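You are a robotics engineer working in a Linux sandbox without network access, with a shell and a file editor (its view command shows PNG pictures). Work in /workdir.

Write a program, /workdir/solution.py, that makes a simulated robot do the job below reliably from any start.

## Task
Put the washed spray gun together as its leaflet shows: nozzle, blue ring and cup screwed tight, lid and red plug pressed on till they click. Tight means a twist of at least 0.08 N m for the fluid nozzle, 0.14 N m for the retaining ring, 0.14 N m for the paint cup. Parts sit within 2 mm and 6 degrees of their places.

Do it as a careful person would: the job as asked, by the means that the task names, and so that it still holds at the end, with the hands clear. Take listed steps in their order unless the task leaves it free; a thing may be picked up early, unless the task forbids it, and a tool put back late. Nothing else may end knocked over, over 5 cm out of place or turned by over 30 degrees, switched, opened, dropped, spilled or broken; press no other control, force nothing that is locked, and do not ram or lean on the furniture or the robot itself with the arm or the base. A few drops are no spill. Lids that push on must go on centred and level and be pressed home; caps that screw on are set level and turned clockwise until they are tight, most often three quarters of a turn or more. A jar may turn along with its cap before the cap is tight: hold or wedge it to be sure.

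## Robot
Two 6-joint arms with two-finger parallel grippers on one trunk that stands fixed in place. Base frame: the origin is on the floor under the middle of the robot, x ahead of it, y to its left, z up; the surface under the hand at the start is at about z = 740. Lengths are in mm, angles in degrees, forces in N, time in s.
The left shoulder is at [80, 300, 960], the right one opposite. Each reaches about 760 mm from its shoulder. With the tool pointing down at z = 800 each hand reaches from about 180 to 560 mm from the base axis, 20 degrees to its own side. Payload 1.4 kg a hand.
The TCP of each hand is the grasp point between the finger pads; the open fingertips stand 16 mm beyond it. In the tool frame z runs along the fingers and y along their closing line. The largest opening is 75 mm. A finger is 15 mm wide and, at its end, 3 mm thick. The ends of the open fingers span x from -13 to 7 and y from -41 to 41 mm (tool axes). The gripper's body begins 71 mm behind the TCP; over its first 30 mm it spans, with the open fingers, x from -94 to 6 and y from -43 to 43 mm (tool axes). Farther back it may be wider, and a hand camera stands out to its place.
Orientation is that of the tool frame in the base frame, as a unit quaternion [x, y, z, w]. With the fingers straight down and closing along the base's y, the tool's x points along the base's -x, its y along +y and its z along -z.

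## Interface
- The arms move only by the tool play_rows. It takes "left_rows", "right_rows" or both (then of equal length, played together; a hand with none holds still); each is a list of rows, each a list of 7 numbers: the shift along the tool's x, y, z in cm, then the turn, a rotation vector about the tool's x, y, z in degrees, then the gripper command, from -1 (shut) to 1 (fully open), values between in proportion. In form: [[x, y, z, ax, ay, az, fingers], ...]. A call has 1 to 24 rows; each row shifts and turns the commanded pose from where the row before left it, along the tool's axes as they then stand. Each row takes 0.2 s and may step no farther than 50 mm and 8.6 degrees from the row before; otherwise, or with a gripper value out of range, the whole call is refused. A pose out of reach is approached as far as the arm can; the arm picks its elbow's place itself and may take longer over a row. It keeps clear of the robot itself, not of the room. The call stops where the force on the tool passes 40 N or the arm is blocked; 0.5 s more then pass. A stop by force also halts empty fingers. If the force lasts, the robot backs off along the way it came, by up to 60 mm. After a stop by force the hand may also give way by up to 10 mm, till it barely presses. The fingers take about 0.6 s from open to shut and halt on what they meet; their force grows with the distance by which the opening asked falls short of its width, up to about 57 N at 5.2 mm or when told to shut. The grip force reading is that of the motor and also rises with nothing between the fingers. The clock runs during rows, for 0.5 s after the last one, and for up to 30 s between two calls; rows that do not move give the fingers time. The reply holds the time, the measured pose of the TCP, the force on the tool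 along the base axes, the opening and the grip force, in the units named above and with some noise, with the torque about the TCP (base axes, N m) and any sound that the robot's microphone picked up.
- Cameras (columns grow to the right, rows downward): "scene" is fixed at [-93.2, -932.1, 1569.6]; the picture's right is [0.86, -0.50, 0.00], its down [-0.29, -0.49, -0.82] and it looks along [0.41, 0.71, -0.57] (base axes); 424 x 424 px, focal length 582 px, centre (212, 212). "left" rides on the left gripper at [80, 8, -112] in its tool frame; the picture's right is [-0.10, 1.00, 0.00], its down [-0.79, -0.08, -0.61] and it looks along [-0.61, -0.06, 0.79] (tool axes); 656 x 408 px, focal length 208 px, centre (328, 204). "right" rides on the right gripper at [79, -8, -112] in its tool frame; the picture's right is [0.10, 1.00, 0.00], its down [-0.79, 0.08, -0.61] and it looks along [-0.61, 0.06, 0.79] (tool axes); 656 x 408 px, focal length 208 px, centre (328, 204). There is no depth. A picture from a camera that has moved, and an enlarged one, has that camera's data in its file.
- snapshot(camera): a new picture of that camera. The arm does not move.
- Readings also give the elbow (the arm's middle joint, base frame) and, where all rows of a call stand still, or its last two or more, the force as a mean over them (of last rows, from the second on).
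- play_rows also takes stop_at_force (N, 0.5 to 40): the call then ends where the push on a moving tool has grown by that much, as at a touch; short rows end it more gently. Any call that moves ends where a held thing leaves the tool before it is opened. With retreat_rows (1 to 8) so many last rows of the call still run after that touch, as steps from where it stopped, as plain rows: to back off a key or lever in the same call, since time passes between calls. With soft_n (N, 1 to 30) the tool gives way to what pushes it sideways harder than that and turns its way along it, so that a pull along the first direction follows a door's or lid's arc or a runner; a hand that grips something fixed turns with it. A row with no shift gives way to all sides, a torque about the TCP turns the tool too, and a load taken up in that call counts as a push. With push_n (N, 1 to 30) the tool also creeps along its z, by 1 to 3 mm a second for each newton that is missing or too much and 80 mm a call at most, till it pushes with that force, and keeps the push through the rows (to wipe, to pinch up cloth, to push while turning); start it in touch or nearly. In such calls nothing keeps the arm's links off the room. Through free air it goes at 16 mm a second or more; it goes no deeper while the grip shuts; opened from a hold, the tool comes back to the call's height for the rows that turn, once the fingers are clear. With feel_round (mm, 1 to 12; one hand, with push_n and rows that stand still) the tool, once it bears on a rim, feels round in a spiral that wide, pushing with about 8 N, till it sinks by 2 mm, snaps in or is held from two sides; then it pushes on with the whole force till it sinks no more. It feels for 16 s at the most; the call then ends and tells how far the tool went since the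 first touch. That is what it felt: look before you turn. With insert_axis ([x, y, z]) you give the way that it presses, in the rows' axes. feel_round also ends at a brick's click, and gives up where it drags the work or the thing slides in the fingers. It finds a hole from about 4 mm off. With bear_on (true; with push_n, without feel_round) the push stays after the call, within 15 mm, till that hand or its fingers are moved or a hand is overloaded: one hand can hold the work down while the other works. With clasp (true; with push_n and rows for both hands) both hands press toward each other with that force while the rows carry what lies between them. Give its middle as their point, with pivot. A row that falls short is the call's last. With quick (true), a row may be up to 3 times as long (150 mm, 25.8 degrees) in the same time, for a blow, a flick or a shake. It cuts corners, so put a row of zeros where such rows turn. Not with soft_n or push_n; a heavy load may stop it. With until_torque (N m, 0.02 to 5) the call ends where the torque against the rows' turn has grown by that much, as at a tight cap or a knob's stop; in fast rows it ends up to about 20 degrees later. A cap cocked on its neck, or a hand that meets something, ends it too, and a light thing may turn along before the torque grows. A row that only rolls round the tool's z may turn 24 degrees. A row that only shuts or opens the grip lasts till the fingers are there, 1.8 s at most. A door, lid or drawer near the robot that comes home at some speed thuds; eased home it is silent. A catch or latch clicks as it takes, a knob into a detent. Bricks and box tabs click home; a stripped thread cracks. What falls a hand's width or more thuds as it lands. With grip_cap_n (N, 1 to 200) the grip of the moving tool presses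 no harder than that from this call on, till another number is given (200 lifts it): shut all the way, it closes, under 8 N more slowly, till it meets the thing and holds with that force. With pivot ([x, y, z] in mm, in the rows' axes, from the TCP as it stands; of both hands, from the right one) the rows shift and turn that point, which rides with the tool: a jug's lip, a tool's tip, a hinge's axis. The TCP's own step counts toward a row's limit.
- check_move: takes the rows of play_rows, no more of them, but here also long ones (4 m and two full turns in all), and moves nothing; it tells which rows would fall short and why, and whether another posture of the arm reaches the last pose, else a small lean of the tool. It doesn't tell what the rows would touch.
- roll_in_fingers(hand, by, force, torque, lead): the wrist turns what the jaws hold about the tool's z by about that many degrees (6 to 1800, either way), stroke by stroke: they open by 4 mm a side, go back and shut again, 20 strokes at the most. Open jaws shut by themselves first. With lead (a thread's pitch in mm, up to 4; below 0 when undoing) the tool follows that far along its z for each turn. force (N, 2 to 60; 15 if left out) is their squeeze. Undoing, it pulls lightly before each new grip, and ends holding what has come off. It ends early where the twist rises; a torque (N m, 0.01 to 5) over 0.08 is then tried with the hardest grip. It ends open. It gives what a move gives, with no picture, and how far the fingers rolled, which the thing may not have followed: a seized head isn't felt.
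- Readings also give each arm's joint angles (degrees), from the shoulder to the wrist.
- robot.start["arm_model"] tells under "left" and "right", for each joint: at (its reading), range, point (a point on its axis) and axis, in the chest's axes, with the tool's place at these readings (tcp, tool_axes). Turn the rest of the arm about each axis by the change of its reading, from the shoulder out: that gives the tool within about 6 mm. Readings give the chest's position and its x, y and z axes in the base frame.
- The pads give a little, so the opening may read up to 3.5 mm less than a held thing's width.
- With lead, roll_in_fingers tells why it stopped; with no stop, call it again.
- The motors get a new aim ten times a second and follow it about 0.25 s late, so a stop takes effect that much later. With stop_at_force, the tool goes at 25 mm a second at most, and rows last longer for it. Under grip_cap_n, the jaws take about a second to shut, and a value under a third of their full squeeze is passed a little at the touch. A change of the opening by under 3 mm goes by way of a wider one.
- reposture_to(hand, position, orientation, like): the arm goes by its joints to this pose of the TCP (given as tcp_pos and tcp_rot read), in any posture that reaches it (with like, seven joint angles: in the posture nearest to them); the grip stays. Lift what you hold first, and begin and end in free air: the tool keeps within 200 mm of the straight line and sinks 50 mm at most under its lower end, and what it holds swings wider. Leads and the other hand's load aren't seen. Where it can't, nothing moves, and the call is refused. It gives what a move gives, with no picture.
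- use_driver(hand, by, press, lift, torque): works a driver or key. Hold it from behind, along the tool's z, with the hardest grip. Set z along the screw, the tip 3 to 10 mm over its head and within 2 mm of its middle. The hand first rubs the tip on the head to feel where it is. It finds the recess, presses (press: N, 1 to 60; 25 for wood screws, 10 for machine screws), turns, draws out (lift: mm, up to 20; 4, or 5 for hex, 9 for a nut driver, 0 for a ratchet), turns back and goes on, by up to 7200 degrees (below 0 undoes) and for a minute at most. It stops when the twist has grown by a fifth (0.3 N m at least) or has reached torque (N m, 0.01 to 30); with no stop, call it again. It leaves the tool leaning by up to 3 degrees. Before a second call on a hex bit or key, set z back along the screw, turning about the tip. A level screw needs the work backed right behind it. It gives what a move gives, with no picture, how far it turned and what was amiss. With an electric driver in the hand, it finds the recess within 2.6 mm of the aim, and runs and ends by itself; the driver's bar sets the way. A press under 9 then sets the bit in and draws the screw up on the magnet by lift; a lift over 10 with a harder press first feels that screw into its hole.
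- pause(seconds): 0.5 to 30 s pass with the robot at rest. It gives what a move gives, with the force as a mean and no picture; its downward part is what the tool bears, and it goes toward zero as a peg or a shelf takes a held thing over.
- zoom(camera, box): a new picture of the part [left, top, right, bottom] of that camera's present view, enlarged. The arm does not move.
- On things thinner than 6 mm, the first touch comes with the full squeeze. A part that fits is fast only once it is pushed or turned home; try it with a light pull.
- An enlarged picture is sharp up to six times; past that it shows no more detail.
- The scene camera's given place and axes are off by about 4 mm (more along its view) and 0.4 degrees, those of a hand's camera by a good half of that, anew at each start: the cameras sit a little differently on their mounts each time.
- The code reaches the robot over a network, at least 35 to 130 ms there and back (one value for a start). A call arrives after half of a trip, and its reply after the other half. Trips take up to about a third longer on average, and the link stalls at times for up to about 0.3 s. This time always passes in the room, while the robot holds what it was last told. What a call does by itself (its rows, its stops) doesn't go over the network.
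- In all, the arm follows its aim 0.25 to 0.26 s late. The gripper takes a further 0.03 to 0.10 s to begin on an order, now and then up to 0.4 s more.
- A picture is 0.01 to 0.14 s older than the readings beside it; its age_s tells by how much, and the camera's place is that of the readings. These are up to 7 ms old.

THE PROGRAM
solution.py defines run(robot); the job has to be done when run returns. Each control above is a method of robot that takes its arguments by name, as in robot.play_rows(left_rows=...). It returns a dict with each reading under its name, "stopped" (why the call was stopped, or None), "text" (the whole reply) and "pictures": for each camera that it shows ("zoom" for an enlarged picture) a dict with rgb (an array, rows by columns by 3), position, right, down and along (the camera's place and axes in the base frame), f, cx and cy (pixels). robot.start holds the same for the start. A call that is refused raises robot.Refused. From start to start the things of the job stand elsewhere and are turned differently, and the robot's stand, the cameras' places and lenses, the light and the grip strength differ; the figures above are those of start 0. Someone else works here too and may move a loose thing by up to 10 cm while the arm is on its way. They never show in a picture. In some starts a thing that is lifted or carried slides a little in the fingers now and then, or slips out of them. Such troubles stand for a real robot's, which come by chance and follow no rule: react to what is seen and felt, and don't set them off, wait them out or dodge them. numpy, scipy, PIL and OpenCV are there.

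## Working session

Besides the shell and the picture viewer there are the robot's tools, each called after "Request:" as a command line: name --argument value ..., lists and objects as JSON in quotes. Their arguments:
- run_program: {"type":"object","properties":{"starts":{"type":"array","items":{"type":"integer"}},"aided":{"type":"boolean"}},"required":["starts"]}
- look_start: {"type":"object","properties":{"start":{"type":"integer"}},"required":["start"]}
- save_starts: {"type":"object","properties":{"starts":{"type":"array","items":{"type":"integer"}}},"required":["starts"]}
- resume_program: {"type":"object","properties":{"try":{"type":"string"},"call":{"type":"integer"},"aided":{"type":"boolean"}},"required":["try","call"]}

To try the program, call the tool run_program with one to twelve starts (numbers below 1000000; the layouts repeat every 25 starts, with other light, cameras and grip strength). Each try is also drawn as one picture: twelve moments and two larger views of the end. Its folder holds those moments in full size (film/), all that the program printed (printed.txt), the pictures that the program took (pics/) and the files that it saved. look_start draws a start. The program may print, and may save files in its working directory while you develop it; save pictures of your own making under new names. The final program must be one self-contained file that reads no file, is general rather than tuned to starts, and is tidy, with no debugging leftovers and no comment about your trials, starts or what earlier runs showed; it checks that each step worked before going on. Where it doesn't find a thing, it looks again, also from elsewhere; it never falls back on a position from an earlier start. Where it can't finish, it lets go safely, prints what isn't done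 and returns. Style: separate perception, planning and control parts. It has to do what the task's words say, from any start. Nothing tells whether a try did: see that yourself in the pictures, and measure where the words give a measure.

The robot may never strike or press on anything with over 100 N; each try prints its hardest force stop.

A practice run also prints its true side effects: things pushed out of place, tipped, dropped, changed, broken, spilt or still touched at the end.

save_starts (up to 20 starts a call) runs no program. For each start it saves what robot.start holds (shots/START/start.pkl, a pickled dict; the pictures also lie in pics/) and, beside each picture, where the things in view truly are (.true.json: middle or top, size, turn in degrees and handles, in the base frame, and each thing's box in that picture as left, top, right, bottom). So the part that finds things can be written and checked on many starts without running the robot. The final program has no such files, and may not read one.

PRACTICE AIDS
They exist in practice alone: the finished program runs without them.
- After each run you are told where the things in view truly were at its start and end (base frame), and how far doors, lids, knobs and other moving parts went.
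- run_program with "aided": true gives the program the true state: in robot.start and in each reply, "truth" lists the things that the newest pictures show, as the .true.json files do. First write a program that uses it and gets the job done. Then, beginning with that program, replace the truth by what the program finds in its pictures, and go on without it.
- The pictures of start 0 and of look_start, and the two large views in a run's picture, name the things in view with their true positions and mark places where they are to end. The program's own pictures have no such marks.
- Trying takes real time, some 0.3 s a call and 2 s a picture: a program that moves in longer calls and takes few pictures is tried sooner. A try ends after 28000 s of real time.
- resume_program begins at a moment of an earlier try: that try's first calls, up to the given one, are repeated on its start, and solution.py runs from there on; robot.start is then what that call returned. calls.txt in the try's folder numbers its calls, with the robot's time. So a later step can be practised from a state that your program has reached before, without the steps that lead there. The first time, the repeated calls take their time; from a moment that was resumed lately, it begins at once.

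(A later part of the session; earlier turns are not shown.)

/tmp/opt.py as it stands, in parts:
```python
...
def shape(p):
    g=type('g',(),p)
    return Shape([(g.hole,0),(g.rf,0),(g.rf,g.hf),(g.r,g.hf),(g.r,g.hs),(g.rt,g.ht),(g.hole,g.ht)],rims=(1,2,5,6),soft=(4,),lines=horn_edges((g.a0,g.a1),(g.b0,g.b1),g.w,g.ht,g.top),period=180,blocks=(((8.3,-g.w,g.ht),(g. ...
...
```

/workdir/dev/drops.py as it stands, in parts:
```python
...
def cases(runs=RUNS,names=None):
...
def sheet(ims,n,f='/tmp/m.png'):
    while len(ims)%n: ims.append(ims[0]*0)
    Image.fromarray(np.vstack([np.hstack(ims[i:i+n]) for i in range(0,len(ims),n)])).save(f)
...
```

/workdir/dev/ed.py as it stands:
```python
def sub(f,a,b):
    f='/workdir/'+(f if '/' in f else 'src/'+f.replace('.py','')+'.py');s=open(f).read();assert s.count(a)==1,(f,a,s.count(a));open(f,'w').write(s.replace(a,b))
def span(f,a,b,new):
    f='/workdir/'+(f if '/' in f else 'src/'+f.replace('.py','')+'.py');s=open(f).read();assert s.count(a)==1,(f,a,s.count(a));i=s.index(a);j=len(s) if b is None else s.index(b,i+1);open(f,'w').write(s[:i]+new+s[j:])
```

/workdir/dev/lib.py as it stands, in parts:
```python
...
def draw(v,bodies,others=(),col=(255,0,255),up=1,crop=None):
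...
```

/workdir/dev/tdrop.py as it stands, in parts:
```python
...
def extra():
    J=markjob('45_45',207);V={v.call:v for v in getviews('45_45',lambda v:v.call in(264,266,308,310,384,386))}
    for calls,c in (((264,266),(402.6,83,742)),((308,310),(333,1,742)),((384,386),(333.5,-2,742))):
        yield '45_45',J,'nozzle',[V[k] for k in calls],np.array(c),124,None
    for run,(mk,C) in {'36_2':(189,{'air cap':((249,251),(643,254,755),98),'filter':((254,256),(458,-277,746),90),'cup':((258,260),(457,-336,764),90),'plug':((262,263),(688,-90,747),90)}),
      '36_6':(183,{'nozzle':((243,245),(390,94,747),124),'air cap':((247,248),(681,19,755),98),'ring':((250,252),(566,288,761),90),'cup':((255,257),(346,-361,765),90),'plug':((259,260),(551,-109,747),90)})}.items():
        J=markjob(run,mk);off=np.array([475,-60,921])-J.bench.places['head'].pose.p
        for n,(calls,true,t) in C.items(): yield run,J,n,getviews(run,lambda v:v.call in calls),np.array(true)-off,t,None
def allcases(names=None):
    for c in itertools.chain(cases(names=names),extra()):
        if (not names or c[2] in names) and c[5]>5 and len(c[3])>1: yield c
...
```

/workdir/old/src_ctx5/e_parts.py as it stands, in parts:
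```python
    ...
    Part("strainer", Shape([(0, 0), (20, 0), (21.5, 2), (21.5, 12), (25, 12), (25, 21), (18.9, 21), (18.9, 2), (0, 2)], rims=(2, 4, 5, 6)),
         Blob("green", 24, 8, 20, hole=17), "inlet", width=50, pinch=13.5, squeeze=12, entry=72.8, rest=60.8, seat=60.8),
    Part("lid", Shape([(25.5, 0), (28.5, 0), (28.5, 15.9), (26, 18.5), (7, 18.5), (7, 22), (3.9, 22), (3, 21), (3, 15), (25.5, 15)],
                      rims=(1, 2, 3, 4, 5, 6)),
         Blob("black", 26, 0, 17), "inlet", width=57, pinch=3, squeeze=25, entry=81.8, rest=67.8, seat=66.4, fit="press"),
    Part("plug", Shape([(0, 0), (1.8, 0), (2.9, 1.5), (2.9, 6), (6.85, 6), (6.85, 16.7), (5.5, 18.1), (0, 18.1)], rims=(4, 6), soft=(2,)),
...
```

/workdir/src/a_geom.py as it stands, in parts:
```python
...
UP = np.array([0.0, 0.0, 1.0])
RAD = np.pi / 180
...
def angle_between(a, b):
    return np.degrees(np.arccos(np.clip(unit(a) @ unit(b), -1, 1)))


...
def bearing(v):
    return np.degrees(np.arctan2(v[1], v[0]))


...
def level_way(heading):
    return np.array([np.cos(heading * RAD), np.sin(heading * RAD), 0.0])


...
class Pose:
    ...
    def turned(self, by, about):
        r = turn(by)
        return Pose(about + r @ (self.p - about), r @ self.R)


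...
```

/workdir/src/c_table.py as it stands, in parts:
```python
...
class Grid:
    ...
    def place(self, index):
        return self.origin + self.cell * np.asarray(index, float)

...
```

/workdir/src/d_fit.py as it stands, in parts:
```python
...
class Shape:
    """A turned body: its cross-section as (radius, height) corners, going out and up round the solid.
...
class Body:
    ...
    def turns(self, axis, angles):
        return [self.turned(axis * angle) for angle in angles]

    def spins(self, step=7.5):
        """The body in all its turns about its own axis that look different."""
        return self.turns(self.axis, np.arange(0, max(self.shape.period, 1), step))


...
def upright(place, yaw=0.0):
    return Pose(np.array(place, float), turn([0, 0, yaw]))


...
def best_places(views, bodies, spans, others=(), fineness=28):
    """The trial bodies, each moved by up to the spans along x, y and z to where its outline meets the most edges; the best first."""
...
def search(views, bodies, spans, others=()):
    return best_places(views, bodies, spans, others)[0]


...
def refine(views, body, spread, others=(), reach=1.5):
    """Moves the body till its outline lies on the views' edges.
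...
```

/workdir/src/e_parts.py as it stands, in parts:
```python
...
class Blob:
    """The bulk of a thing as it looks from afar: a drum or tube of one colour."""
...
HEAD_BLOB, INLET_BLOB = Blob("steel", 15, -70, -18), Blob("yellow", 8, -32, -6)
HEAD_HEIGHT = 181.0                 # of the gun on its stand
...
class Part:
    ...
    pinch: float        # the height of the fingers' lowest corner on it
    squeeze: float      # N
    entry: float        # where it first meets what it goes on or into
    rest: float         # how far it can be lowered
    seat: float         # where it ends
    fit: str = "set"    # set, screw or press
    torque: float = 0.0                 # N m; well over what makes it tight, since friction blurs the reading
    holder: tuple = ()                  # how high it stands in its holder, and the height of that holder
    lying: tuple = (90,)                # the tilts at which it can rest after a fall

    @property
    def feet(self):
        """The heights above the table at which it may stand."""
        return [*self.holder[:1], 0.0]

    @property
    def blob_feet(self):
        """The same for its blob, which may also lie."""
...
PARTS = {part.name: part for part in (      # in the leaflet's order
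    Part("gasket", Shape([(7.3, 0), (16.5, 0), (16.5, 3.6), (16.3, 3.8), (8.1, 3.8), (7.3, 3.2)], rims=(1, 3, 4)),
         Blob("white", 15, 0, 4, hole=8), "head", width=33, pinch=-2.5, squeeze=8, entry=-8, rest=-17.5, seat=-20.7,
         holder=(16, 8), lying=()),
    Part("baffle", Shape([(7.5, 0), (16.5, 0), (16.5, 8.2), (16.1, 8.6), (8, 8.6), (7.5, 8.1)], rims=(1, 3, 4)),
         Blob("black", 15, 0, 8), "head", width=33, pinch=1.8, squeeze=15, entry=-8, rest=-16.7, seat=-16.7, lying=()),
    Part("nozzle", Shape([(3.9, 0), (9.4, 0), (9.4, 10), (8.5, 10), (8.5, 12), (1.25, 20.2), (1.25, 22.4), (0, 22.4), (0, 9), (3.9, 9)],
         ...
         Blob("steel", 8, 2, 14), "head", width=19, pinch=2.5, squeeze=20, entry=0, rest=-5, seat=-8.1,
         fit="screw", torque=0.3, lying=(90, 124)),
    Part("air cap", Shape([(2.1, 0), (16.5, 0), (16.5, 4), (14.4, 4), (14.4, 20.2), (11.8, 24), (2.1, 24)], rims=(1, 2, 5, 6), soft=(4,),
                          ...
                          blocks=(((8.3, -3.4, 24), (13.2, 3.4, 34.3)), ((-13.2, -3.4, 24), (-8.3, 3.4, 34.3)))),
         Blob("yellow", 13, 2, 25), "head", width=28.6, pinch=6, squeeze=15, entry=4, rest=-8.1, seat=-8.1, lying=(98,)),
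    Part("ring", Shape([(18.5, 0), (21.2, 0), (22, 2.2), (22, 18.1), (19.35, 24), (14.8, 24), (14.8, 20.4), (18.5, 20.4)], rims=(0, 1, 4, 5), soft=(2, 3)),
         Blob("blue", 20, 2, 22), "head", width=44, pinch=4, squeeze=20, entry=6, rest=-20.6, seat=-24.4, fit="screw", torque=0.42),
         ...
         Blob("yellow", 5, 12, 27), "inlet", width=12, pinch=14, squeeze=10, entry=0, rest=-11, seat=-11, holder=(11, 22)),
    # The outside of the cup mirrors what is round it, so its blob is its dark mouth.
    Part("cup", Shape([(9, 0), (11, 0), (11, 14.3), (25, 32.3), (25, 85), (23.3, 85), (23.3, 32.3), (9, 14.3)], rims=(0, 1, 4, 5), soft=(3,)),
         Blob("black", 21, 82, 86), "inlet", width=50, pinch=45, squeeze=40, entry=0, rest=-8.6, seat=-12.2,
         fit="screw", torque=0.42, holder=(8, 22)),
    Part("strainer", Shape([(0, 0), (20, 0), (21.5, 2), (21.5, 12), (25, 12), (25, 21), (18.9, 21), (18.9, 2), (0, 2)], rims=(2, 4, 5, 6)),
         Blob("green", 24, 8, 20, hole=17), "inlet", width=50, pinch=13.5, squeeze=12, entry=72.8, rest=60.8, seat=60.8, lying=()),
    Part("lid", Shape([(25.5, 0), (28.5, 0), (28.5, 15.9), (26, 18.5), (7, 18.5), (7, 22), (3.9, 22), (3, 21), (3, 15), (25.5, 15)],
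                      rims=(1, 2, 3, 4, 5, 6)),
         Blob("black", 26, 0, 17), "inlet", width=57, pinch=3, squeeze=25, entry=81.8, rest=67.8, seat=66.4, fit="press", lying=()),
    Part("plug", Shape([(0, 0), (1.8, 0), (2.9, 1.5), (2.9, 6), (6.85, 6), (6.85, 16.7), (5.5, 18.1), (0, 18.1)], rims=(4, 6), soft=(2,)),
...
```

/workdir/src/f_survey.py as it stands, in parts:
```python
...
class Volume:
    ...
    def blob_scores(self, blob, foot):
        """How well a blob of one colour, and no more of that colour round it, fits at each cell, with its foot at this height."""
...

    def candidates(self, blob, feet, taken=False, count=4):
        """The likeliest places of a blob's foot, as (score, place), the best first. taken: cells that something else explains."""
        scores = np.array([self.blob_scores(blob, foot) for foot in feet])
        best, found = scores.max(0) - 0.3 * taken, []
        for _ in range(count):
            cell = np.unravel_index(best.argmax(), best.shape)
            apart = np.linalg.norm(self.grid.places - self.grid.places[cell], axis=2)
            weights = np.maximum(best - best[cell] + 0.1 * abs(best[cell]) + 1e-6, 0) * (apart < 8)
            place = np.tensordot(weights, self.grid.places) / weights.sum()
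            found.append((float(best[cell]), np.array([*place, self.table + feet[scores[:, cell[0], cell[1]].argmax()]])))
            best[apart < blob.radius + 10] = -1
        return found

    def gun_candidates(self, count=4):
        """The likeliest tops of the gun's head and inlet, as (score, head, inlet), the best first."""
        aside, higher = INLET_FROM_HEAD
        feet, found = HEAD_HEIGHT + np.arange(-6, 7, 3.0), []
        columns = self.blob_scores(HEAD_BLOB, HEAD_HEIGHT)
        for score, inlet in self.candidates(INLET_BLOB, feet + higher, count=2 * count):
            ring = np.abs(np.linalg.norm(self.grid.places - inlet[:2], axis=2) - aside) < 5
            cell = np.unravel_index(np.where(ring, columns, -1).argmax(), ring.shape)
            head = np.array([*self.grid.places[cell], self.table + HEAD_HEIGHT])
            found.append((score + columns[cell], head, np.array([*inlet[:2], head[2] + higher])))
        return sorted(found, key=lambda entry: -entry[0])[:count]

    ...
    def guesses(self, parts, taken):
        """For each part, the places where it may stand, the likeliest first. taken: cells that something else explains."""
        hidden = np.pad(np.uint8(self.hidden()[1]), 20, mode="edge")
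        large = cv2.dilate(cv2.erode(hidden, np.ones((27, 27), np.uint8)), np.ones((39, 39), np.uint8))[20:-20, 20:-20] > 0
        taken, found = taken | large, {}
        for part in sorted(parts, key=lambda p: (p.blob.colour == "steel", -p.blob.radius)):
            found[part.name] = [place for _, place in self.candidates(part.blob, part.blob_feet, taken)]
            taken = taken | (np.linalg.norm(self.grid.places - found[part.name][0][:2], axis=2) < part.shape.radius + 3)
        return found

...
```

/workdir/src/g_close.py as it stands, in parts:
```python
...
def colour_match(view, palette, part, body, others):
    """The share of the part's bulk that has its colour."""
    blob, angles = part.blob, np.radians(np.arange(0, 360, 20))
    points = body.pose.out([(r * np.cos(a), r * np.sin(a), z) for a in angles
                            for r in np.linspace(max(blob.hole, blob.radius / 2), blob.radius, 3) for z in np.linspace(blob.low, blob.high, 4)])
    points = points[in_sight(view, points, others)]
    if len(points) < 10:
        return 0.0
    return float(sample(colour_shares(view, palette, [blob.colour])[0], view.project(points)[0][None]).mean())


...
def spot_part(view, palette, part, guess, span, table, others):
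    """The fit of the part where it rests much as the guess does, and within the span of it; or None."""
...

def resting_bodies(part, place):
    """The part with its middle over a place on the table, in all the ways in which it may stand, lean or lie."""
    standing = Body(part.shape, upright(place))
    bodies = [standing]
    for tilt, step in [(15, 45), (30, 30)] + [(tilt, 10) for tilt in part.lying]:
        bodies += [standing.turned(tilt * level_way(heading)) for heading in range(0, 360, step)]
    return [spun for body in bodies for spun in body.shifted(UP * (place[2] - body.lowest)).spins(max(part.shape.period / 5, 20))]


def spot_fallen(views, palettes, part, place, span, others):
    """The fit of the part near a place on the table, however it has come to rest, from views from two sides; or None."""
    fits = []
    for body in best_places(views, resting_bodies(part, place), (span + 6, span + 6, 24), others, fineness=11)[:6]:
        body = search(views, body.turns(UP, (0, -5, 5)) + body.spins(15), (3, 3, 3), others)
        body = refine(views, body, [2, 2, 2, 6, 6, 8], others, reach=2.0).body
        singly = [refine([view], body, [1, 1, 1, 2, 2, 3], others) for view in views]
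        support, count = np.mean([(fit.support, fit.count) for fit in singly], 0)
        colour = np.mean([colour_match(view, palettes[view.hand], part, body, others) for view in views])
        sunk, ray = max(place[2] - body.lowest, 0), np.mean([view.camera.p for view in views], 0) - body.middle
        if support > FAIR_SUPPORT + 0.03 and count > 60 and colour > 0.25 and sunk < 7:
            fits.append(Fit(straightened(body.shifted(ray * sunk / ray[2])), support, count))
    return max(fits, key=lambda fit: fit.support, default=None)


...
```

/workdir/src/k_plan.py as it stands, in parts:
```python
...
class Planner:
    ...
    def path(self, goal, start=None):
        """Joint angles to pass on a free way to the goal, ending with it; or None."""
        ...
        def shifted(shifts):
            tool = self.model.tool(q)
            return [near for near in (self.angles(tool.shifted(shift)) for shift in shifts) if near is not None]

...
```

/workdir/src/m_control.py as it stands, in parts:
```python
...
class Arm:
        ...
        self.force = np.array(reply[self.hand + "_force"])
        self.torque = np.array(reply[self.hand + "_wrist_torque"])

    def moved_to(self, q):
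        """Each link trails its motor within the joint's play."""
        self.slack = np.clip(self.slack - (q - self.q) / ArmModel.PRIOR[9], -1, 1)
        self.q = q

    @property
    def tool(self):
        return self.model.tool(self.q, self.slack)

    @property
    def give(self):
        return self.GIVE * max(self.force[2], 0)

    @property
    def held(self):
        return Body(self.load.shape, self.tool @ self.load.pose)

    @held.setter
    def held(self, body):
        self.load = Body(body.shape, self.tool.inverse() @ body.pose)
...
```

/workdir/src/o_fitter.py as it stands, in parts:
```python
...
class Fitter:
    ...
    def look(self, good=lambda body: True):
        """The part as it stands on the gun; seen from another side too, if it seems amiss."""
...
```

View /tmp/m.png

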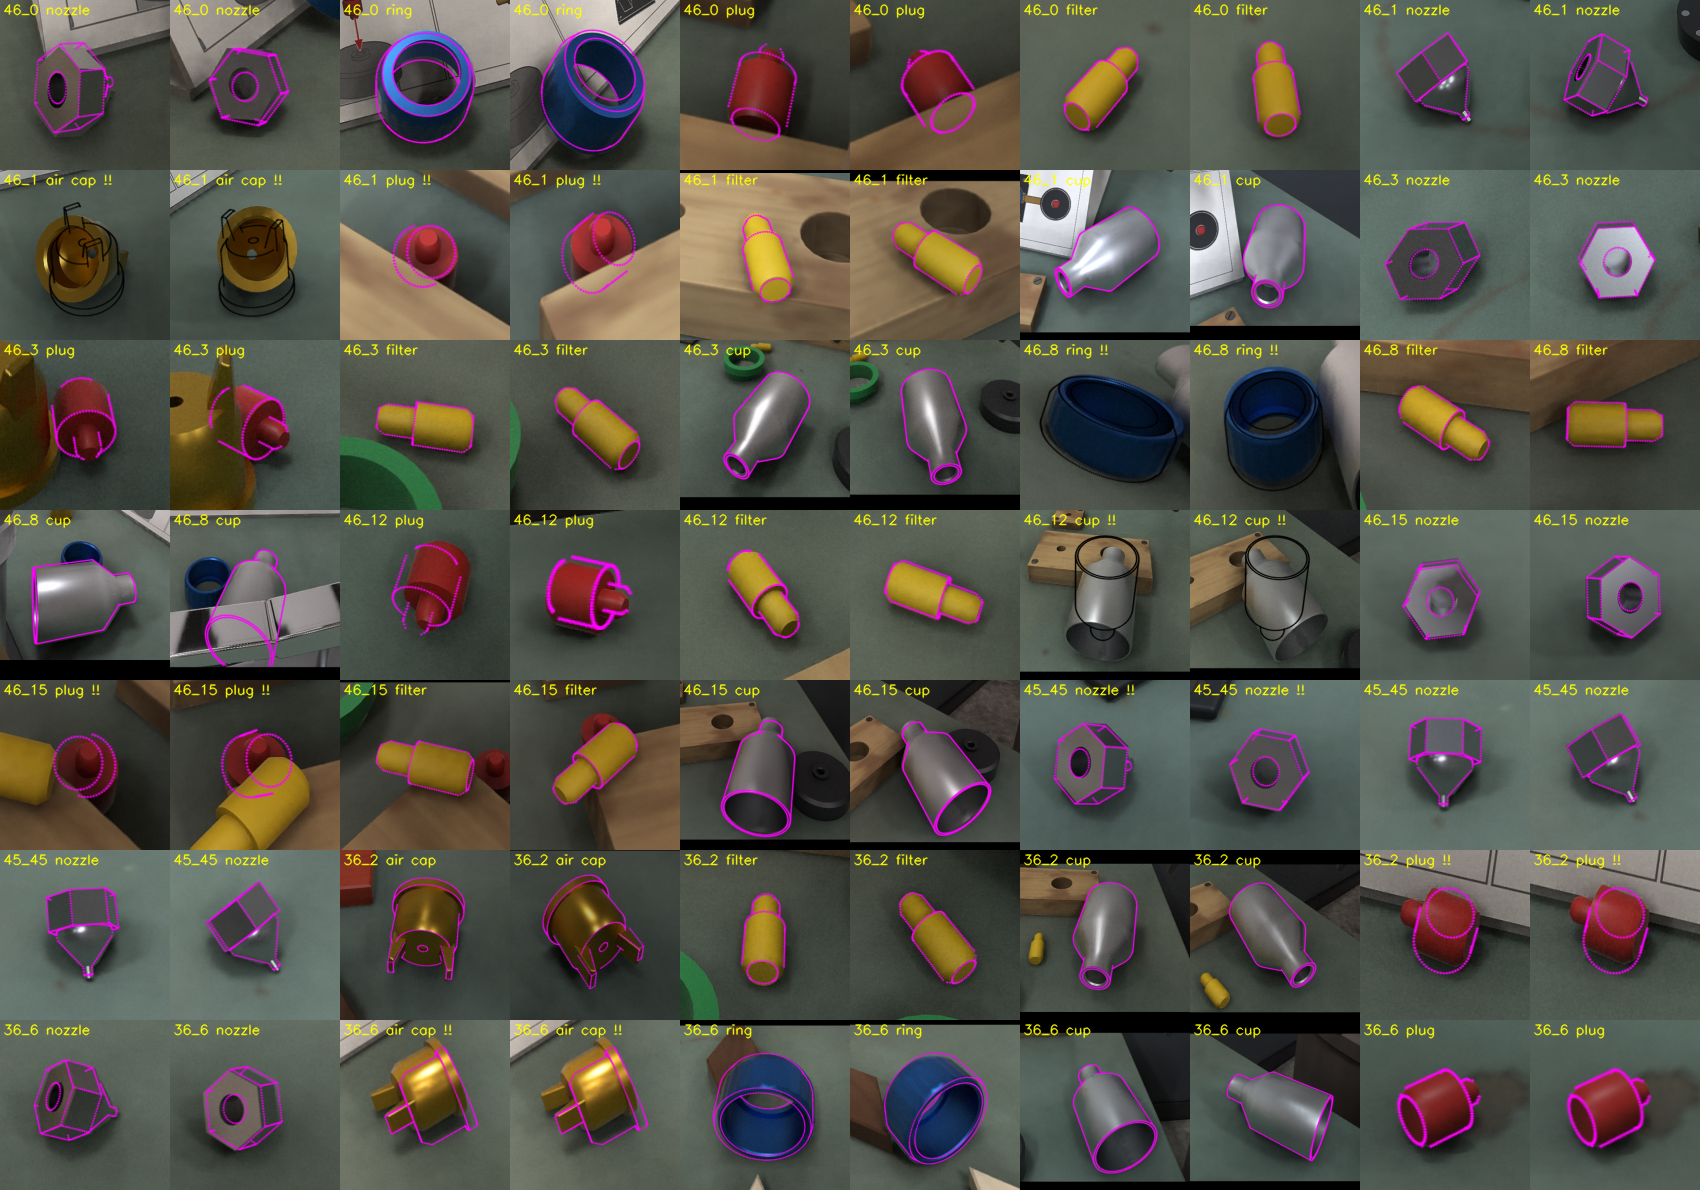

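```bash
cd /workdir && python3 - <<'EOF'
import sys;sys.path.insert(0,'dev')
from ed import *
sub('e_parts','''    lying: tuple = (90,)                # the tilts at which it can rest after a fall
''','''    side: Blob = None                   # its blob when it has fallen over, if that is another
    flat: bool = False                  # whether it always lands on a face, and has two that are alike
''')
span('e_parts','''    @property
    def blob_feet''','''    @property
    def highest_pinch''','''    @property
    def looks(self):
        """Its blobs, each with a height above the table for its foot: standing, and fallen over."""
        side = self.side or self.blob
        return [(self.blob, foot) for foot in self.feet] + [(side, self.shape.radius - (side.low + side.high) / 2)] * (not self.flat)

''')
sub('e_parts','holder=(16, 8), lying=())','holder=(16, 8), flat=True)')
sub('e_parts','seat=-16.7, lying=())','seat=-16.7, flat=True)')
sub('e_parts',', lying=(90, 124))',')')
sub('e_parts',', lying=(98,))',')')
sub('e_parts','seat=60.8, lying=())','seat=60.8)')
sub('e_parts','fit="press", lying=())','fit="press")')
sub('e_parts','''    # The outside of the cup mirrors what is round it, so its blob is its dark mouth.''','''    # The outside of the standing cup mirrors the table, so its blob is its dark mouth.''')
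sub('e_parts','torque=0.42, holder=(8, 22))','torque=0.42, holder=(8, 22), side=Blob("steel", 22, 40, 70))')
span('f_survey','''    def candidates(self''','''        best, found =''','''    def gains(self, earlier):
        """The same space with only what has come into it since an earlier look."""
        volume = copy.copy(self)
        volume.shares = {name: np.maximum(share - earlier.shares[name], 0) for name, share in self.shares.items()}
        return volume

    def candidates(self, looks, taken=False, count=4):
        """The likeliest places of the foot of a thing, as (score, place), the best first.

        looks: the blobs that it may show, each with a height for its foot. taken: cells that something else explains.
        """
        scores = np.array([self.blob_scores(*look) for look in looks])
''')
sub('f_survey','''            found.append((float(best[cell]), np.array([*place, self.table + feet[scores[:, cell[0], cell[1]].argmax()]])))
''','''            blob, foot = looks[scores[:, cell[0], cell[1]].argmax()]
            found.append((float(best[cell]), np.array([*place, self.table + foot])))
''')
sub('f_survey','''        feet, found = HEAD_HEIGHT + np.arange(-6, 7, 3.0), []
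        columns = self.blob_scores(HEAD_BLOB, HEAD_HEIGHT)
        for score, inlet in self.candidates(INLET_BLOB, feet + higher, count=2 * count):''','''        columns, found = self.blob_scores(HEAD_BLOB, HEAD_HEIGHT), []
        for score, inlet in self.candidates([(INLET_BLOB, HEAD_HEIGHT + higher + off) for off in range(-6, 7, 3)], count=2 * count):''')
sub('f_survey','self.candidates(part.blob, part.blob_feet, taken)','self.candidates(part.looks, taken)')
sub('g_close','blob, angles = part.blob, np.radians','blob, angles = body.lies and part.side or part.blob, np.radians')
span('g_close','def resting_bodies','        body = refine(views, body, [2, 2, 2, 6','''def resting_bodies(part, place):
    """The part with its middle over a place on the table, in all the ways in which it may stand, lean or lie."""
    standing = Body(part.shape, upright(place))
    bodies = [standing.turned(tilt * level_way(heading)) for tilt in range(0, 46 if part.flat else 181, 15)
              for heading in np.linspace(0, 360, 1 + int(30 * np.sin(tilt * RAD)), endpoint=False)]
    return [spun for body in bodies for spun in body.shifted(UP * (place[2] - body.lowest)).spins(max(part.shape.period / 5, 20))]


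def spot_fallen(views, palettes, part, place, span, others):
    """The fit of the part near a place on the table, however it has come to rest, from views from two sides; or None."""
    fits = []
    for body in best_places(views, resting_bodies(part, place), (span + 6, span + 6, 24), others, fineness=11)[:12]:
        body = search(views, [near for axis in np.eye(3) for near in body.turns(axis, (-5, 5))] + body.spins(15), (3, 3, 3), others)
''')
EOF
python3 dev/tdrop.py 1
```

```text
46_0 nozzle t124 [-2.  1.  1.] t127 low 0.0 s0.70 n358 12.1s 
46_0 ring t36 [-1.  1. -0.] t40 low 0.0 s0.58 n471 5.4s 
46_0 plug t90 None 6.3s <<<<
46_0 filter t90 [0. 1. 0.] t90 low 0.0 s0.71 n211 4.2s 
46_1 nozzle t124 [0. 1. 1.] t123 low 0.0 s0.88 n325 10.8s 
46_1 air cap t129 [-0. -1. -1.] t129 low 0.0 s0.74 n232 16.1s 
46_1 plug t180 [0. 0. 1.] t177 low 0.9 s0.71 n216 5.2s 
46_1 filter t91 [ 1. -0. -1.] t91 low 21.2 s0.76 n214 4.2s 
46_1 cup t90 [-0.  0.  0.] t91 low 0.0 s0.70 n399 4.8s 
46_3 nozzle t124 [-2. -3.  1.] t128 low 0.4 s0.74 n311 10.8s 
46_3 plug t90 [ 0. -1.  2.] t91 low 2.0 s0.71 n227 5.3s 
46_3 filter t90 [ 0. -2.  0.] t90 low 0.4 s0.68 n208 4.0s 
46_3 cup t90 None 4.8s <<<<
46_8 ring t180 None 4.8s <<<<
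46_8 filter t90 [-2. -1.  0.] t90 low 0.0 s0.75 n208 3.9s 
46_8 cup t90 [ 0. -4.  0.] t90 low 0.0 s0.61 n485 4.7s 
46_12 plug t90 [ 3. -1.  0.] t93 low 0.0 s0.73 n237 5.9s 
46_12 filter t90 [ 2. -0.  0.] t88 low 0.0 s0.76 n203 4.0s 
46_12 cup t97 [ 1. -1.  0.] t96 low 0.0 s0.45 n540 4.8s 
46_15 nozzle t124 [ 1. -0.  0.] t125 low -0.0 s0.82 n317 10.4s 
46_15 plug t180 [-1. -2.  0.] t177 low 0.0 s0.62 n215 5.4s 
46_15 filter t89 [-0. -1. -0.] t88 low 21.6 s0.80 n213 3.9s 
46_15 cup t95 [-1. -2.  1.] t96 low 0.0 s0.69 n540 4.9s 
45_45 nozzle t124 [-0. -9.  0.] t126 low 0.0 s0.79 n337 11.0s <<<<
45_45 nozzle t124 [-2.  1.  1.] t130 low 0.0 s0.70 n345 10.9s 
45_45 nozzle t124 [-1. -1.  0.] t124 low 0.0 s0.63 n345 9.9s 
36_2 air cap t98 [ 0. -0.  0.] t97 low 0.0 s0.75 n405 17.3s 
36_2 filter t90 [ 1. -1.  1.] t90 low 0.0 s0.77 n214 4.0s 
36_2 cup t90 [ 1. -0.  2.] t90 low 0.0 s0.75 n405 4.9s 
36_2 plug t90 [-2. -4.  2.] t48 low 1.4 s0.52 n209 6.0s <<<<
36_6 nozzle t124 [-0. -1.  1.] t124 low 0.0 s0.74 n351 10.5s 
36_6 air cap t98 [8. 4. 7.] t135 low 8.7 s0.49 n346 16.3s <<<<
36_6 ring t90 [-0. -2.  1.] t90 low 0.0 s0.55 n469 4.7s 
36_6 cup t90 [ 0. -2.  0.] t89 low 0.0 s0.69 n525 4.5s 
36_6 plug t90 [-0. -0.  0.] t91 low 0.0 s0.64 n241 5.7s 
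```

```bash
cd /workdir && cat > /tmp/e.py <<'EOF'
import sys;sys.path.insert(0,'/workdir/dev')
from tdrop import *
rng=np.random.default_rng(1)
for run,J,n,V,c,tilt,_ in allcases():
    b=J.bench;part=PARTS[n];g=np.array([*(c[:2]+rng.uniform(-6,6,2)),b.table]);span=10+part.shape.radius/2;V=V[:2]
    if (run,n) not in (('46_0','plug'),('46_3','cup'),('46_8','ring'),('46_12','cup')): continue
    print(run,n,tilt,[v.hand for v in V],'apart %.0f'%angle_between(*[c-v.camera.p for v in V]))
    for body in best_places(V,resting_bodies(part,g),(span+6,span+6,24),[],fineness=11)[:8]:
        b0=body
        body = search(V, [near for axis in np.eye(3) for near in body.turns(axis, (-5, 5))] + body.spins(15), (3, 3, 3))
        body = refine(V, body, [2, 2, 2, 6, 6, 8], reach=2.0).body
        s=[refine([v],body,[1,1,1,2,2,3]) for v in V]
        print('   t%.0f h%.0f'%(b0.tilt,bearing(b0.axis)),(b0.middle-c).round(),'-> t%.0f h%.0f'%(body.tilt,bearing(body.axis)),(body.middle-c).round(),np.round([f.support for f in s],2),np.round([colour_match(v,b.palettes[v.hand],part,body,[]) for v in V],2))
EOF
python3 /tmp/e.py
```

```text
46_0 plug 90 ['right', 'right'] apart 27
   t165 h-0 [-2.  2.  3.] -> t170 h25 [-1.  2.  1.] [0.39 0.38] [0.83 0.67]
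   t150 h-66 [-2.  2.  4.] -> t150 h-77 [-1.  1.  0.] [0.31 0.45] [0.73 0.66]
   t30 h126 [-1.  0. -1.] -> t31 h141 [-2.  1. -0.] [0.48 0.28] [0.81 0.71]
   t150 h-18 [-0.  2.  2.] -> t153 h-8 [ 0.  1. -0.] [0.37 0.32] [0.85 0.72]
   t135 h8 [-0.  2.  2.] -> t132 h1 [1. 2. 0.] [0.4 0.4] [0.79 0.79]
   t150 h-90 [-0.  1. -1.] -> t151 h-89 [-1.  2.  1.] [0.28 0.49] [0.73 0.65]
   t150 h30 [-0.  2.  2.] -> t158 h15 [-0.  2.  0.] [0.38 0.33] [0.87 0.66]
   t165 h-45 [-2.  2.  2.] -> t159 h-43 [-0.  2.  1.] [0.32 0.33] [0.83 0.69]
46_3 cup 90 ['right', 'right'] apart 27
   t90 h-9 [ 3. -2. -3.] -> t90 h-8 [ 1. -2. -1.] [0.39 0.43] [0.79 0.83]
   t75 h-16 [-2. -2.  2.] -> t82 h-15 [-3. -2. -0.] [0.38 0.33] [0.79 0.84]
   t75 h-3 [3. 5. 7.] -> t81 h-3 [0. 4. 7.] [0.32 0.32] [0.75 0.78]
   t60 h-21 [-2. -2.  3.] -> t57 h-22 [-1. -2.  4.] [0.35 0.31] [0.8  0.81]
   t105 h-16 [ 6. -2. -0.] -> t105 h-10 [ 6. -2.  1.] [0.32 0.32] [0.81 0.84]
   t105 h-3 [-2. -7. 15.] -> t106 h-2 [-4. -7. 13.] [0.29 0.28] [0.8 0.8]
   t60 h-7 [ 3.  3. 16.] -> t60 h-1 [ 3.  3. 16.] [0.31 0.35] [0.65 0.77]
   t150 h174 [ 16. -10.  27.] -> t147 h166 [ 17. -11.  28.] [0.28 0.36] [0.8  0.76]
46_8 ring 180 ['left', 'left'] apart 29
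   t180 h-90 [-2.  2.  2.] -> t178 h13 [-2.  1.  2.] [0.36 0.39] [0.88 0.75]
   t0 h0 [-2.  2.  2.] -> t5 h167 [-0. -1.  1.] [0.34 0.34] [0.88 0.76]
   t120 h-35 [0. 2. 2.] -> t121 h-42 [ 1. -0. -1.] [0.26 0.3 ] [0.86 0.79]
   t15 h135 [ 0. -0.  1.] -> t12 h151 [ 1. -1.  2.] [0.27 0.33] [0.84 0.8 ]
   t120 h-48 [ 3. -3. -3.] -> t123 h-48 [ 2. -3. -2.] [0.26 0.29] [0.88 0.8 ]
   t15 h180 [0. 2. 3.] -> t8 h-176 [ 1. -0.  1.] [0.32 0.31] [0.87 0.77]
   t165 h-0 [ 0. -0.  0.] -> t173 h9 [-1.  1.  1.] [0.33 0.32] [0.87 0.75]
   t165 h-90 [-2. -0.  2.] -> t173 h-87 [-2.  1.  2.] [0.33 0.36] [0.88 0.75]
46_12 cup 97 ['right', 'right'] apart 27
   t90 h177 [ 5. -2. -9.] -> t96 h176 [ 5. -2. -4.] [0.45 0.45] [0.89 0.89]
   t150 h174 [-6.  0. 15.] -> t144 h178 [-5. -1. 12.] [0.52 0.28] [0.88 0.9 ]
   t150 h-162 [-11.   8.  18.] -> t149 h-156 [-11.   7.  18.] [0.3  0.39] [0.85 0.88]
   t105 h-16 [-16.   5.   4.] -> t109 h-17 [-17.   5.   4.] [0.3  0.32] [0.88 0.88]
   t60 h-21 [-6. -2.  2.] -> t63 h-23 [-6. -2.  2.] [0.34 0.33] [0.83 0.85]
   t75 h-28 [-3. -2. -2.] -> t68 h-31 [-3. -2. -3.] [0.35 0.28] [0.85 0.87]
   t150 h-138 [-3. 13.  8.] -> t147 h-142 [-3. 12. 10.] [0.31 0.27] [0.84 0.85]
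   t135 h-172 [-3. -2.  9.] -> t141 h-171 [-0.  0.  7.] [0.3  0.34] [0.88 0.89]
```

```bash
cd /workdir && python3 - <<'EOF'
import sys;sys.path.insert(0,'dev')
from ed import *
sub('g_close','''        body = search(views, [near for axis in np.eye(3) for near in body.turns(axis, (-5, 5))] + body.spins(15), (3, 3, 3), others)
''','''        for step, fineness in ((7, 16), (4, 22), (2, 28)):
            trials = [near for axis in np.eye(3) for near in body.turns(axis, (-step, step))] + body.spins(15)
            body = best_places(views, trials, (step * max(part.shape.reach / 35, 0.6),) * 3, others, fineness)[0]
''')
EOF
python3 dev/tdrop.py 1 > /tmp/o1 & python3 dev/tdrop.py 2 > /tmp/o2; wait; paste <(cut -c1-75 /tmp/o1) <(cut -d' ' -f4- /tmp/o2)
```

```text
Still running in the background as job /tmp/bash_jobs.1000/09e3e805a1ec (pid 19621).
```

```bash
cat /tmp/o1 /tmp/o2; nproc; env | grep -i thread; top -b -n1 | head -12
```

```text
46_0 nozzle t124 [-0.  0.  1.] t119 low 0.3 s0.65 n359 17.3s 
46_0 ring t36 [-1.  0. -0.] t40 low 0.0 s0.73 n481 9.5s 
46_0 plug t90 None 11.4s <<<<
46_0 filter t90 [0. 1. 0.] t90 low 0.0 s0.71 n212 7.6s 
46_1 nozzle t124 [1. 0. 1.] t126 low 0.0 s0.86 n325 26.4s 
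46_1 air cap t129 [-0. -1. -1.] t129 low 0.0 s0.74 n232 43.0s 
46_1 plug t180 [-0.  0.  0.] t176 low 0.0 s0.69 n215 10.9s 
46_1 filter t91 [ 1. -0. -1.] t91 low 21.2 s0.76 n213 8.2s 
46_1 cup t90 [-0.  0.  0.] t91 low 0.0 s0.70 n399 9.4s 
46_3 nozzle t124 [-1. -3.  1.] t126 low 0.4 s0.75 n308 24.6s 
46_3 plug t90 [ 0. -1.  2.] t88 low 2.0 s0.70 n227 10.8s 
46_3 filter t90 [ 0. -2.  1.] t90 low 0.4 s0.69 n209 7.5s 
46_3 cup t90 [-1. -1.  0.] t90 low 0.4 s0.63 n404 11.2s 
46_8 ring t180 None 10.3s <<<<
46_8 filter t90 [-2. -1.  0.] t90 low 0.0 s0.75 n208 8.8s 
46_8 cup t90 [-0. -4.  0.] t90 low 0.0 s0.59 n485 10.5s 
46_12 plug t90 [ 3. -1. -0.] t90 low 0.0 s0.59 n237 12.1s 
46_12 filter t90 [ 2. -0.  0.] t88 low 0.0 s0.76 n204 8.9s 
46_12 cup t97 [ 2. -1.  1.] t97 low 0.0 s0.62 n539 11.3s 
46_15 nozzle t124 [ 1. -1.  1.] t123 low 0.0 s0.82 n317 27.0s 
46_15 plug t180 [-1. -2.  0.] t177 low 0.0 s0.61 n215 11.3s 
46_15 filter t89 [-0. -1. -0.] t88 low 21.5 s0.80 n211 10.0s 
46_15 cup t95 [-1. -1. -0.] t96 low 0.0 s0.71 n541 10.9s 
45_45 nozzle t124 [ 0. -8.  1.] t129 low 0.0 s0.80 n337 27.2s <<<<
45_45 nozzle t124 [-3.  1.  1.] t129 low 0.0 s0.63 n353 27.0s 
45_45 nozzle t124 [-0. -2.  0.] t124 low 0.0 s0.75 n345 27.3s 
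36_2 air cap t98 [ 0. -0.  0.] t97 low 0.0 s0.75 n405 45.6s 
36_2 filter t90 [ 1. -1.  1.] t90 low 0.0 s0.77 n215 9.2s 
36_2 cup t90 [ 1. -0.  2.] t90 low 0.0 s0.75 n405 11.1s 
36_2 plug t90 [-3. -1.  4.] t127 low 0.0 s0.51 n215 11.5s <<<<
36_6 nozzle t124 [-0. -1.  1.] t124 low 0.0 s0.75 n351 25.8s 
36_6 air cap t98 [10. 10.  5.] t135 low 6.0 s0.48 n351 44.6s <<<<
36_6 ring t90 [-0. -2.  1.] t90 low 0.0 s0.54 n468 10.3s 
36_6 cup t90 [ 0. -1.  1.] t90 low 0.6 s0.69 n525 12.1s 
36_6 plug t90 [-0. -0.  0.] t91 low 0.0 s0.64 n241 11.7s 
46_0 nozzle t124 [-1.  1.  1.] t121 low 0.3 s0.67 n360 16.3s 
46_0 ring t36 [-1.  0. -0.] t41 low 0.0 s0.73 n481 9.9s 
46_0 plug t90 None 11.7s <<<<
46_0 filter t90 [0. 1. 0.] t90 low 0.0 s0.71 n212 7.7s 
46_1 nozzle t124 [1. 0. 1.] t126 low 0.0 s0.86 n325 26.8s 
46_1 air cap t129 [-0. -1. -1.] t129 low 0.0 s0.74 n235 42.8s 
46_1 plug t180 [-0.  0.  0.] t176 low 0.0 s0.68 n215 11.2s 
46_1 filter t91 [ 1. -0. -1.] t91 low 21.2 s0.76 n214 7.9s 
46_1 cup t90 [-0.  0.  0.] t91 low 0.0 s0.70 n399 9.2s 
46_3 nozzle t124 [-1. -3.  2.] t124 low 1.1 s0.74 n314 24.8s 
46_3 plug t90 [ 0. -1.  2.] t91 low 2.0 s0.70 n228 11.2s 
46_3 filter t90 [-1. -3.  2.] t85 low 1.4 s0.70 n211 8.7s 
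46_3 cup t90 [-1. -1.  0.] t90 low 0.4 s0.63 n402 10.5s 
46_8 ring t180 None 10.3s <<<<
46_8 filter t90 [-2. -1.  0.] t90 low 0.0 s0.75 n210 8.6s 
46_8 cup t90 [-1. -4.  0.] t90 low 0.0 s0.67 n483 10.6s 
46_12 plug t90 [ 3. -1. -0.] t91 low 0.0 s0.59 n238 12.2s 
46_12 filter t90 [ 2. -0.  0.] t88 low 0.0 s0.76 n203 7.9s 
46_12 cup t97 [ 2. -1.  1.] t97 low 0.0 s0.62 n539 11.3s 
46_15 nozzle t124 [ 1. -1.  1.] t123 low 0.0 s0.82 n317 27.0s 
46_15 plug t180 [-1. -2.  0.] t177 low 0.0 s0.62 n215 11.0s 
46_15 filter t89 [-0. -1. -0.] t88 low 21.5 s0.80 n211 9.3s 
46_15 cup t95 [-1. -1. -0.] t96 low 0.0 s0.71 n541 10.8s 
45_45 nozzle t124 [-0. -9.  0.] t126 low 0.0 s0.78 n338 26.9s <<<<
45_45 nozzle t124 [-3.  1.  1.] t130 low 0.0 s0.63 n353 26.9s 
45_45 nozzle t124 [-1. -2.  0.] t124 low 0.0 s0.75 n345 27.1s 
36_2 air cap t98 [ 0. -0.  0.] t97 low 0.0 s0.75 n405 45.4s 
36_2 filter t90 [ 1. -1.  1.] t90 low 0.0 s0.77 n215 9.8s 
36_2 cup t90 [ 1. -0.  2.] t90 low 0.0 s0.75 n405 11.7s 
36_2 plug t90 [-3. -1.  4.] t128 low 0.0 s0.52 n215 11.9s <<<<
36_6 nozzle t124 [-0. -1.  1.] t124 low 0.0 s0.75 n351 25.5s 
36_6 air cap t98 [13.  8.  2.] t135 low 3.4 s0.47 n362 44.3s <<<<
36_6 ring t90 [-0. -2.  1.] t90 low 0.0 s0.54 n469 10.8s 
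36_6 cup t90 [ 0. -1.  1.] t90 low 0.6 s0.69 n525 12.2s 
36_6 plug t90 [-0. -0.  0.] t91 low 0.0 s0.64 n243 12.4s 
2
top - 04:08:54 up 11:25,  0 users,  load average: 3.08, 3.15, 2.13
Tasks: 79 total, 1 running, 78 sleep, 0 d-sleep, 0 stopped, 0 zombie
%Cpu(s):  2.4 us,  0.0 sy,  0.0 ni, 97.6 id,  0.0 wa,  0.0 hi,  0.0 si,  0.0 st 
MiB Mem :   3984.7 total,   3303.4 free,    357.4 used,    590.2 buff/cache     
MiB Swap:      0.0 total,      0.0 free,      0.0 used.   3627.3 avail Mem 

  PID USER      PR  NI    VIRT    RES    SHR S  %CPU  %MEM     TIME+ COMMAND
  439 root      20   0   37748  22260   5000 S   5.0   0.5   2:49.86 python3.13
    1 root      10 -10   67908  14996  10036 S   0.0   0.4   3:23.98 process_a+
    2 root      20   0       0      0      0 S   0.0   0.0   0:00.01 kthreadd
    3 root      20   0       0      0      0 S   0.0   0.0   0:00.00 pool_work+
    4 root       0 -20       0      0      0 I   0.0   0.0   0:00.00 kworker/R+
```

```bash
cd /workdir && cat > /tmp/e.py <<'EOF'
import sys;sys.path.insert(0,'/workdir/dev')
from tdrop import *
ims=[]
for run,J,n,V,c,tilt,_ in allcases(['ring']):
    if run=='46_0': continue
    b=J.bench;part=PARTS[n]
    for v in V[-2:]:
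        B=[x for x in resting_bodies(part,np.array([*c[:2],b.table])) if abs(x.tilt-tilt)<1]
        body=search([v],B,(8,8,0));f=refine([v],body,[2,2,1,3,3,3]);print(run,f.support,f.body.middle-c)
        ims+=[cv2.resize(draw(v,x,col=(255,0,255),up=2,crop=32) if x[0].shape.rims else draw(v,x,up=2,crop=32),(440,440),interpolation=cv2.INTER_AREA)[::-1,::-1] for x in ([Body(Shape([(0,0),(.1,0),(.1,24),(0,24)],rims=()),f.body.pose)],[f.body])]
sheet([np.uint8(255*(i/255.)**.6) for i in ims],4)
EOF
python3 /tmp/e.py
```

```text
46_8 0.40805315748934656 [ 2.38 -0.79 -0.76]
46_8 0.5209560402396584 [-0.1  -3.39 -2.84]
36_6 0.47747556633830823 [-0.99 -3.36  1.34]
36_6 0.4639864465604054 [ 0.93 -1.68 -0.76]
```

View /tmp/m.png

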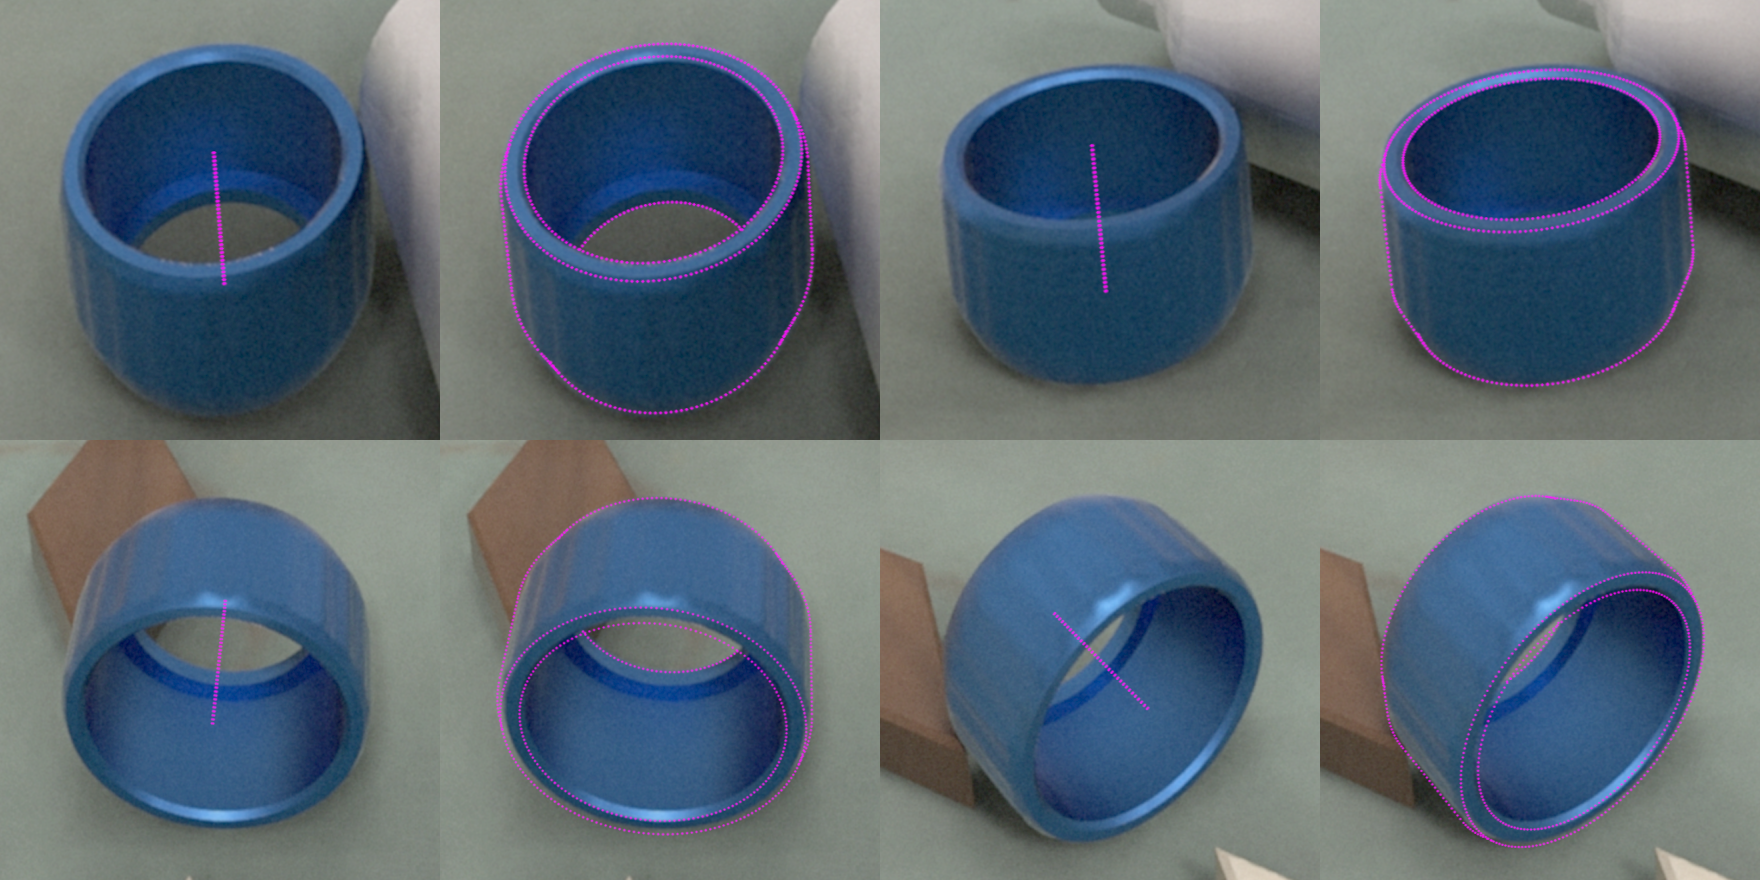

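```bash
cd /workdir && python3 - <<'EOF'
import sys;sys.path.insert(0,'dev')
from ed import *
sub('e_parts','rims=(0, 1, 4, 5), soft=(2, 3))','rims=(0, 4, 5), soft=(1, 2, 3, 6))')
EOF
python3 dev/tdrop.py 1 ring; cat > /tmp/e.py <<'EOF'
import sys;sys.path.insert(0,'/workdir/dev')
from tdrop import *
for run,J,n,V,c,tilt,_ in itertools.chain(cases(),extra()):
    b=J.bench;part=PARTS[n];span=10+part.shape.radius/2
    up=[max([0]+[f.support for foot in part.feet if (f:=spot_part(v,b.palettes[v.hand],part,Body(part.shape,upright([*c[:2],b.table+foot])),span,b.table,[]))]) for v in V]
    print(n,'t%d'%tilt,np.round(up,2),end=' | ')
EOF
python3 /tmp/e.py | tr '|' '\n' | sed 's/^ //' | sort | paste - - - 
```

```text
46_0 ring t36 [-1.  0. -0.] t40 low 0.0 s0.70 n528 6.8s 
46_8 ring t180 [-1.  1.  2.] t178 low 1.0 s0.45 n378 6.4s 
36_6 ring t90 [-1. -2.  2.] t91 low 0.0 s0.58 n385 6.5s 
air cap t0 [0.71 0.59 0.71] 	air cap t0 [0.79 0.64 0.82] 	air cap t0 [0.81 0.68 0.83] 
air cap t129 [0 0 0] 	air cap t98 [0 0] 	air cap t98 [0 0] 
baffle t0 [0.7  0.77 0.75] 	baffle t0 [0.73 0.8  0.76] 	baffle t0 [0.86 0.74 0.85] 
baffle t0 [0.9  0.84 0.86] 	cup t90 [0 0 0] 	cup t90 [0 0 0] 
cup t90 [0 0 0] 	cup t90 [0 0] 	cup t90 [0 0] 
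cup t95 [0 0 0] 	cup t97 [0 0 0] 	filter t89 [0.43 0.   0.43] 
filter t90 [0.   0.42 0.  ] 	filter t90 [0.   0.44 0.  ] 	filter t90 [0.43 0.43] 
filter t90 [0.44 0.   0.51] 	filter t90 [0.44 0.46 0.43] 	filter t91 [0.   0.   0.45] 
gasket t0 [0.68 0.69 0.69] 	gasket t0 [0.75 0.83 0.75] 	gasket t0 [0.8  0.78 0.79] 
lid t0 [0.67 0.71 0.67] 	lid t0 [0.76 0.78 0.77] 	lid t0 [0.8 0.8 0.8] 
lid t0 [0.86 0.75 0.85] 	nozzle t0 [0.65 0.69 0.66] 	nozzle t0 [0.79 0.77 0.8 ] 
nozzle t124 [0 0] 	nozzle t124 [0 0] 	nozzle t124 [0 0] 
nozzle t124 [0.   0.45 0.  ] 	nozzle t124 [0.43 0.  ] 	nozzle t124 [0.43 0.42 0.47] 
nozzle t124 [0.43 0.45 0.47] 	nozzle t124 [0.44 0.   0.45] 	plug t180 [0.45 0.44 0.51] 
plug t180 [0.53 0.46 0.49] 	plug t90 [0 0] 	plug t90 [0.   0.   0.45] 
plug t90 [0.   0.43] 	plug t90 [0.51 0.   0.47] 	plug t90 [0.55 0.   0.46] 
ring t0 [0.57 0.61 0.6 ] 	ring t0 [0.62 0.58 0.59] 	ring t0 [0.67 0.67 0.66] 
ring t0 [0.74 0.71 0.7 ] 	ring t180 [0.43 0.   0.  ] 	ring t36 [0 0 0] 
ring t90 [0 0] 	strainer t0 [0.73 0.73 0.74] 	
```

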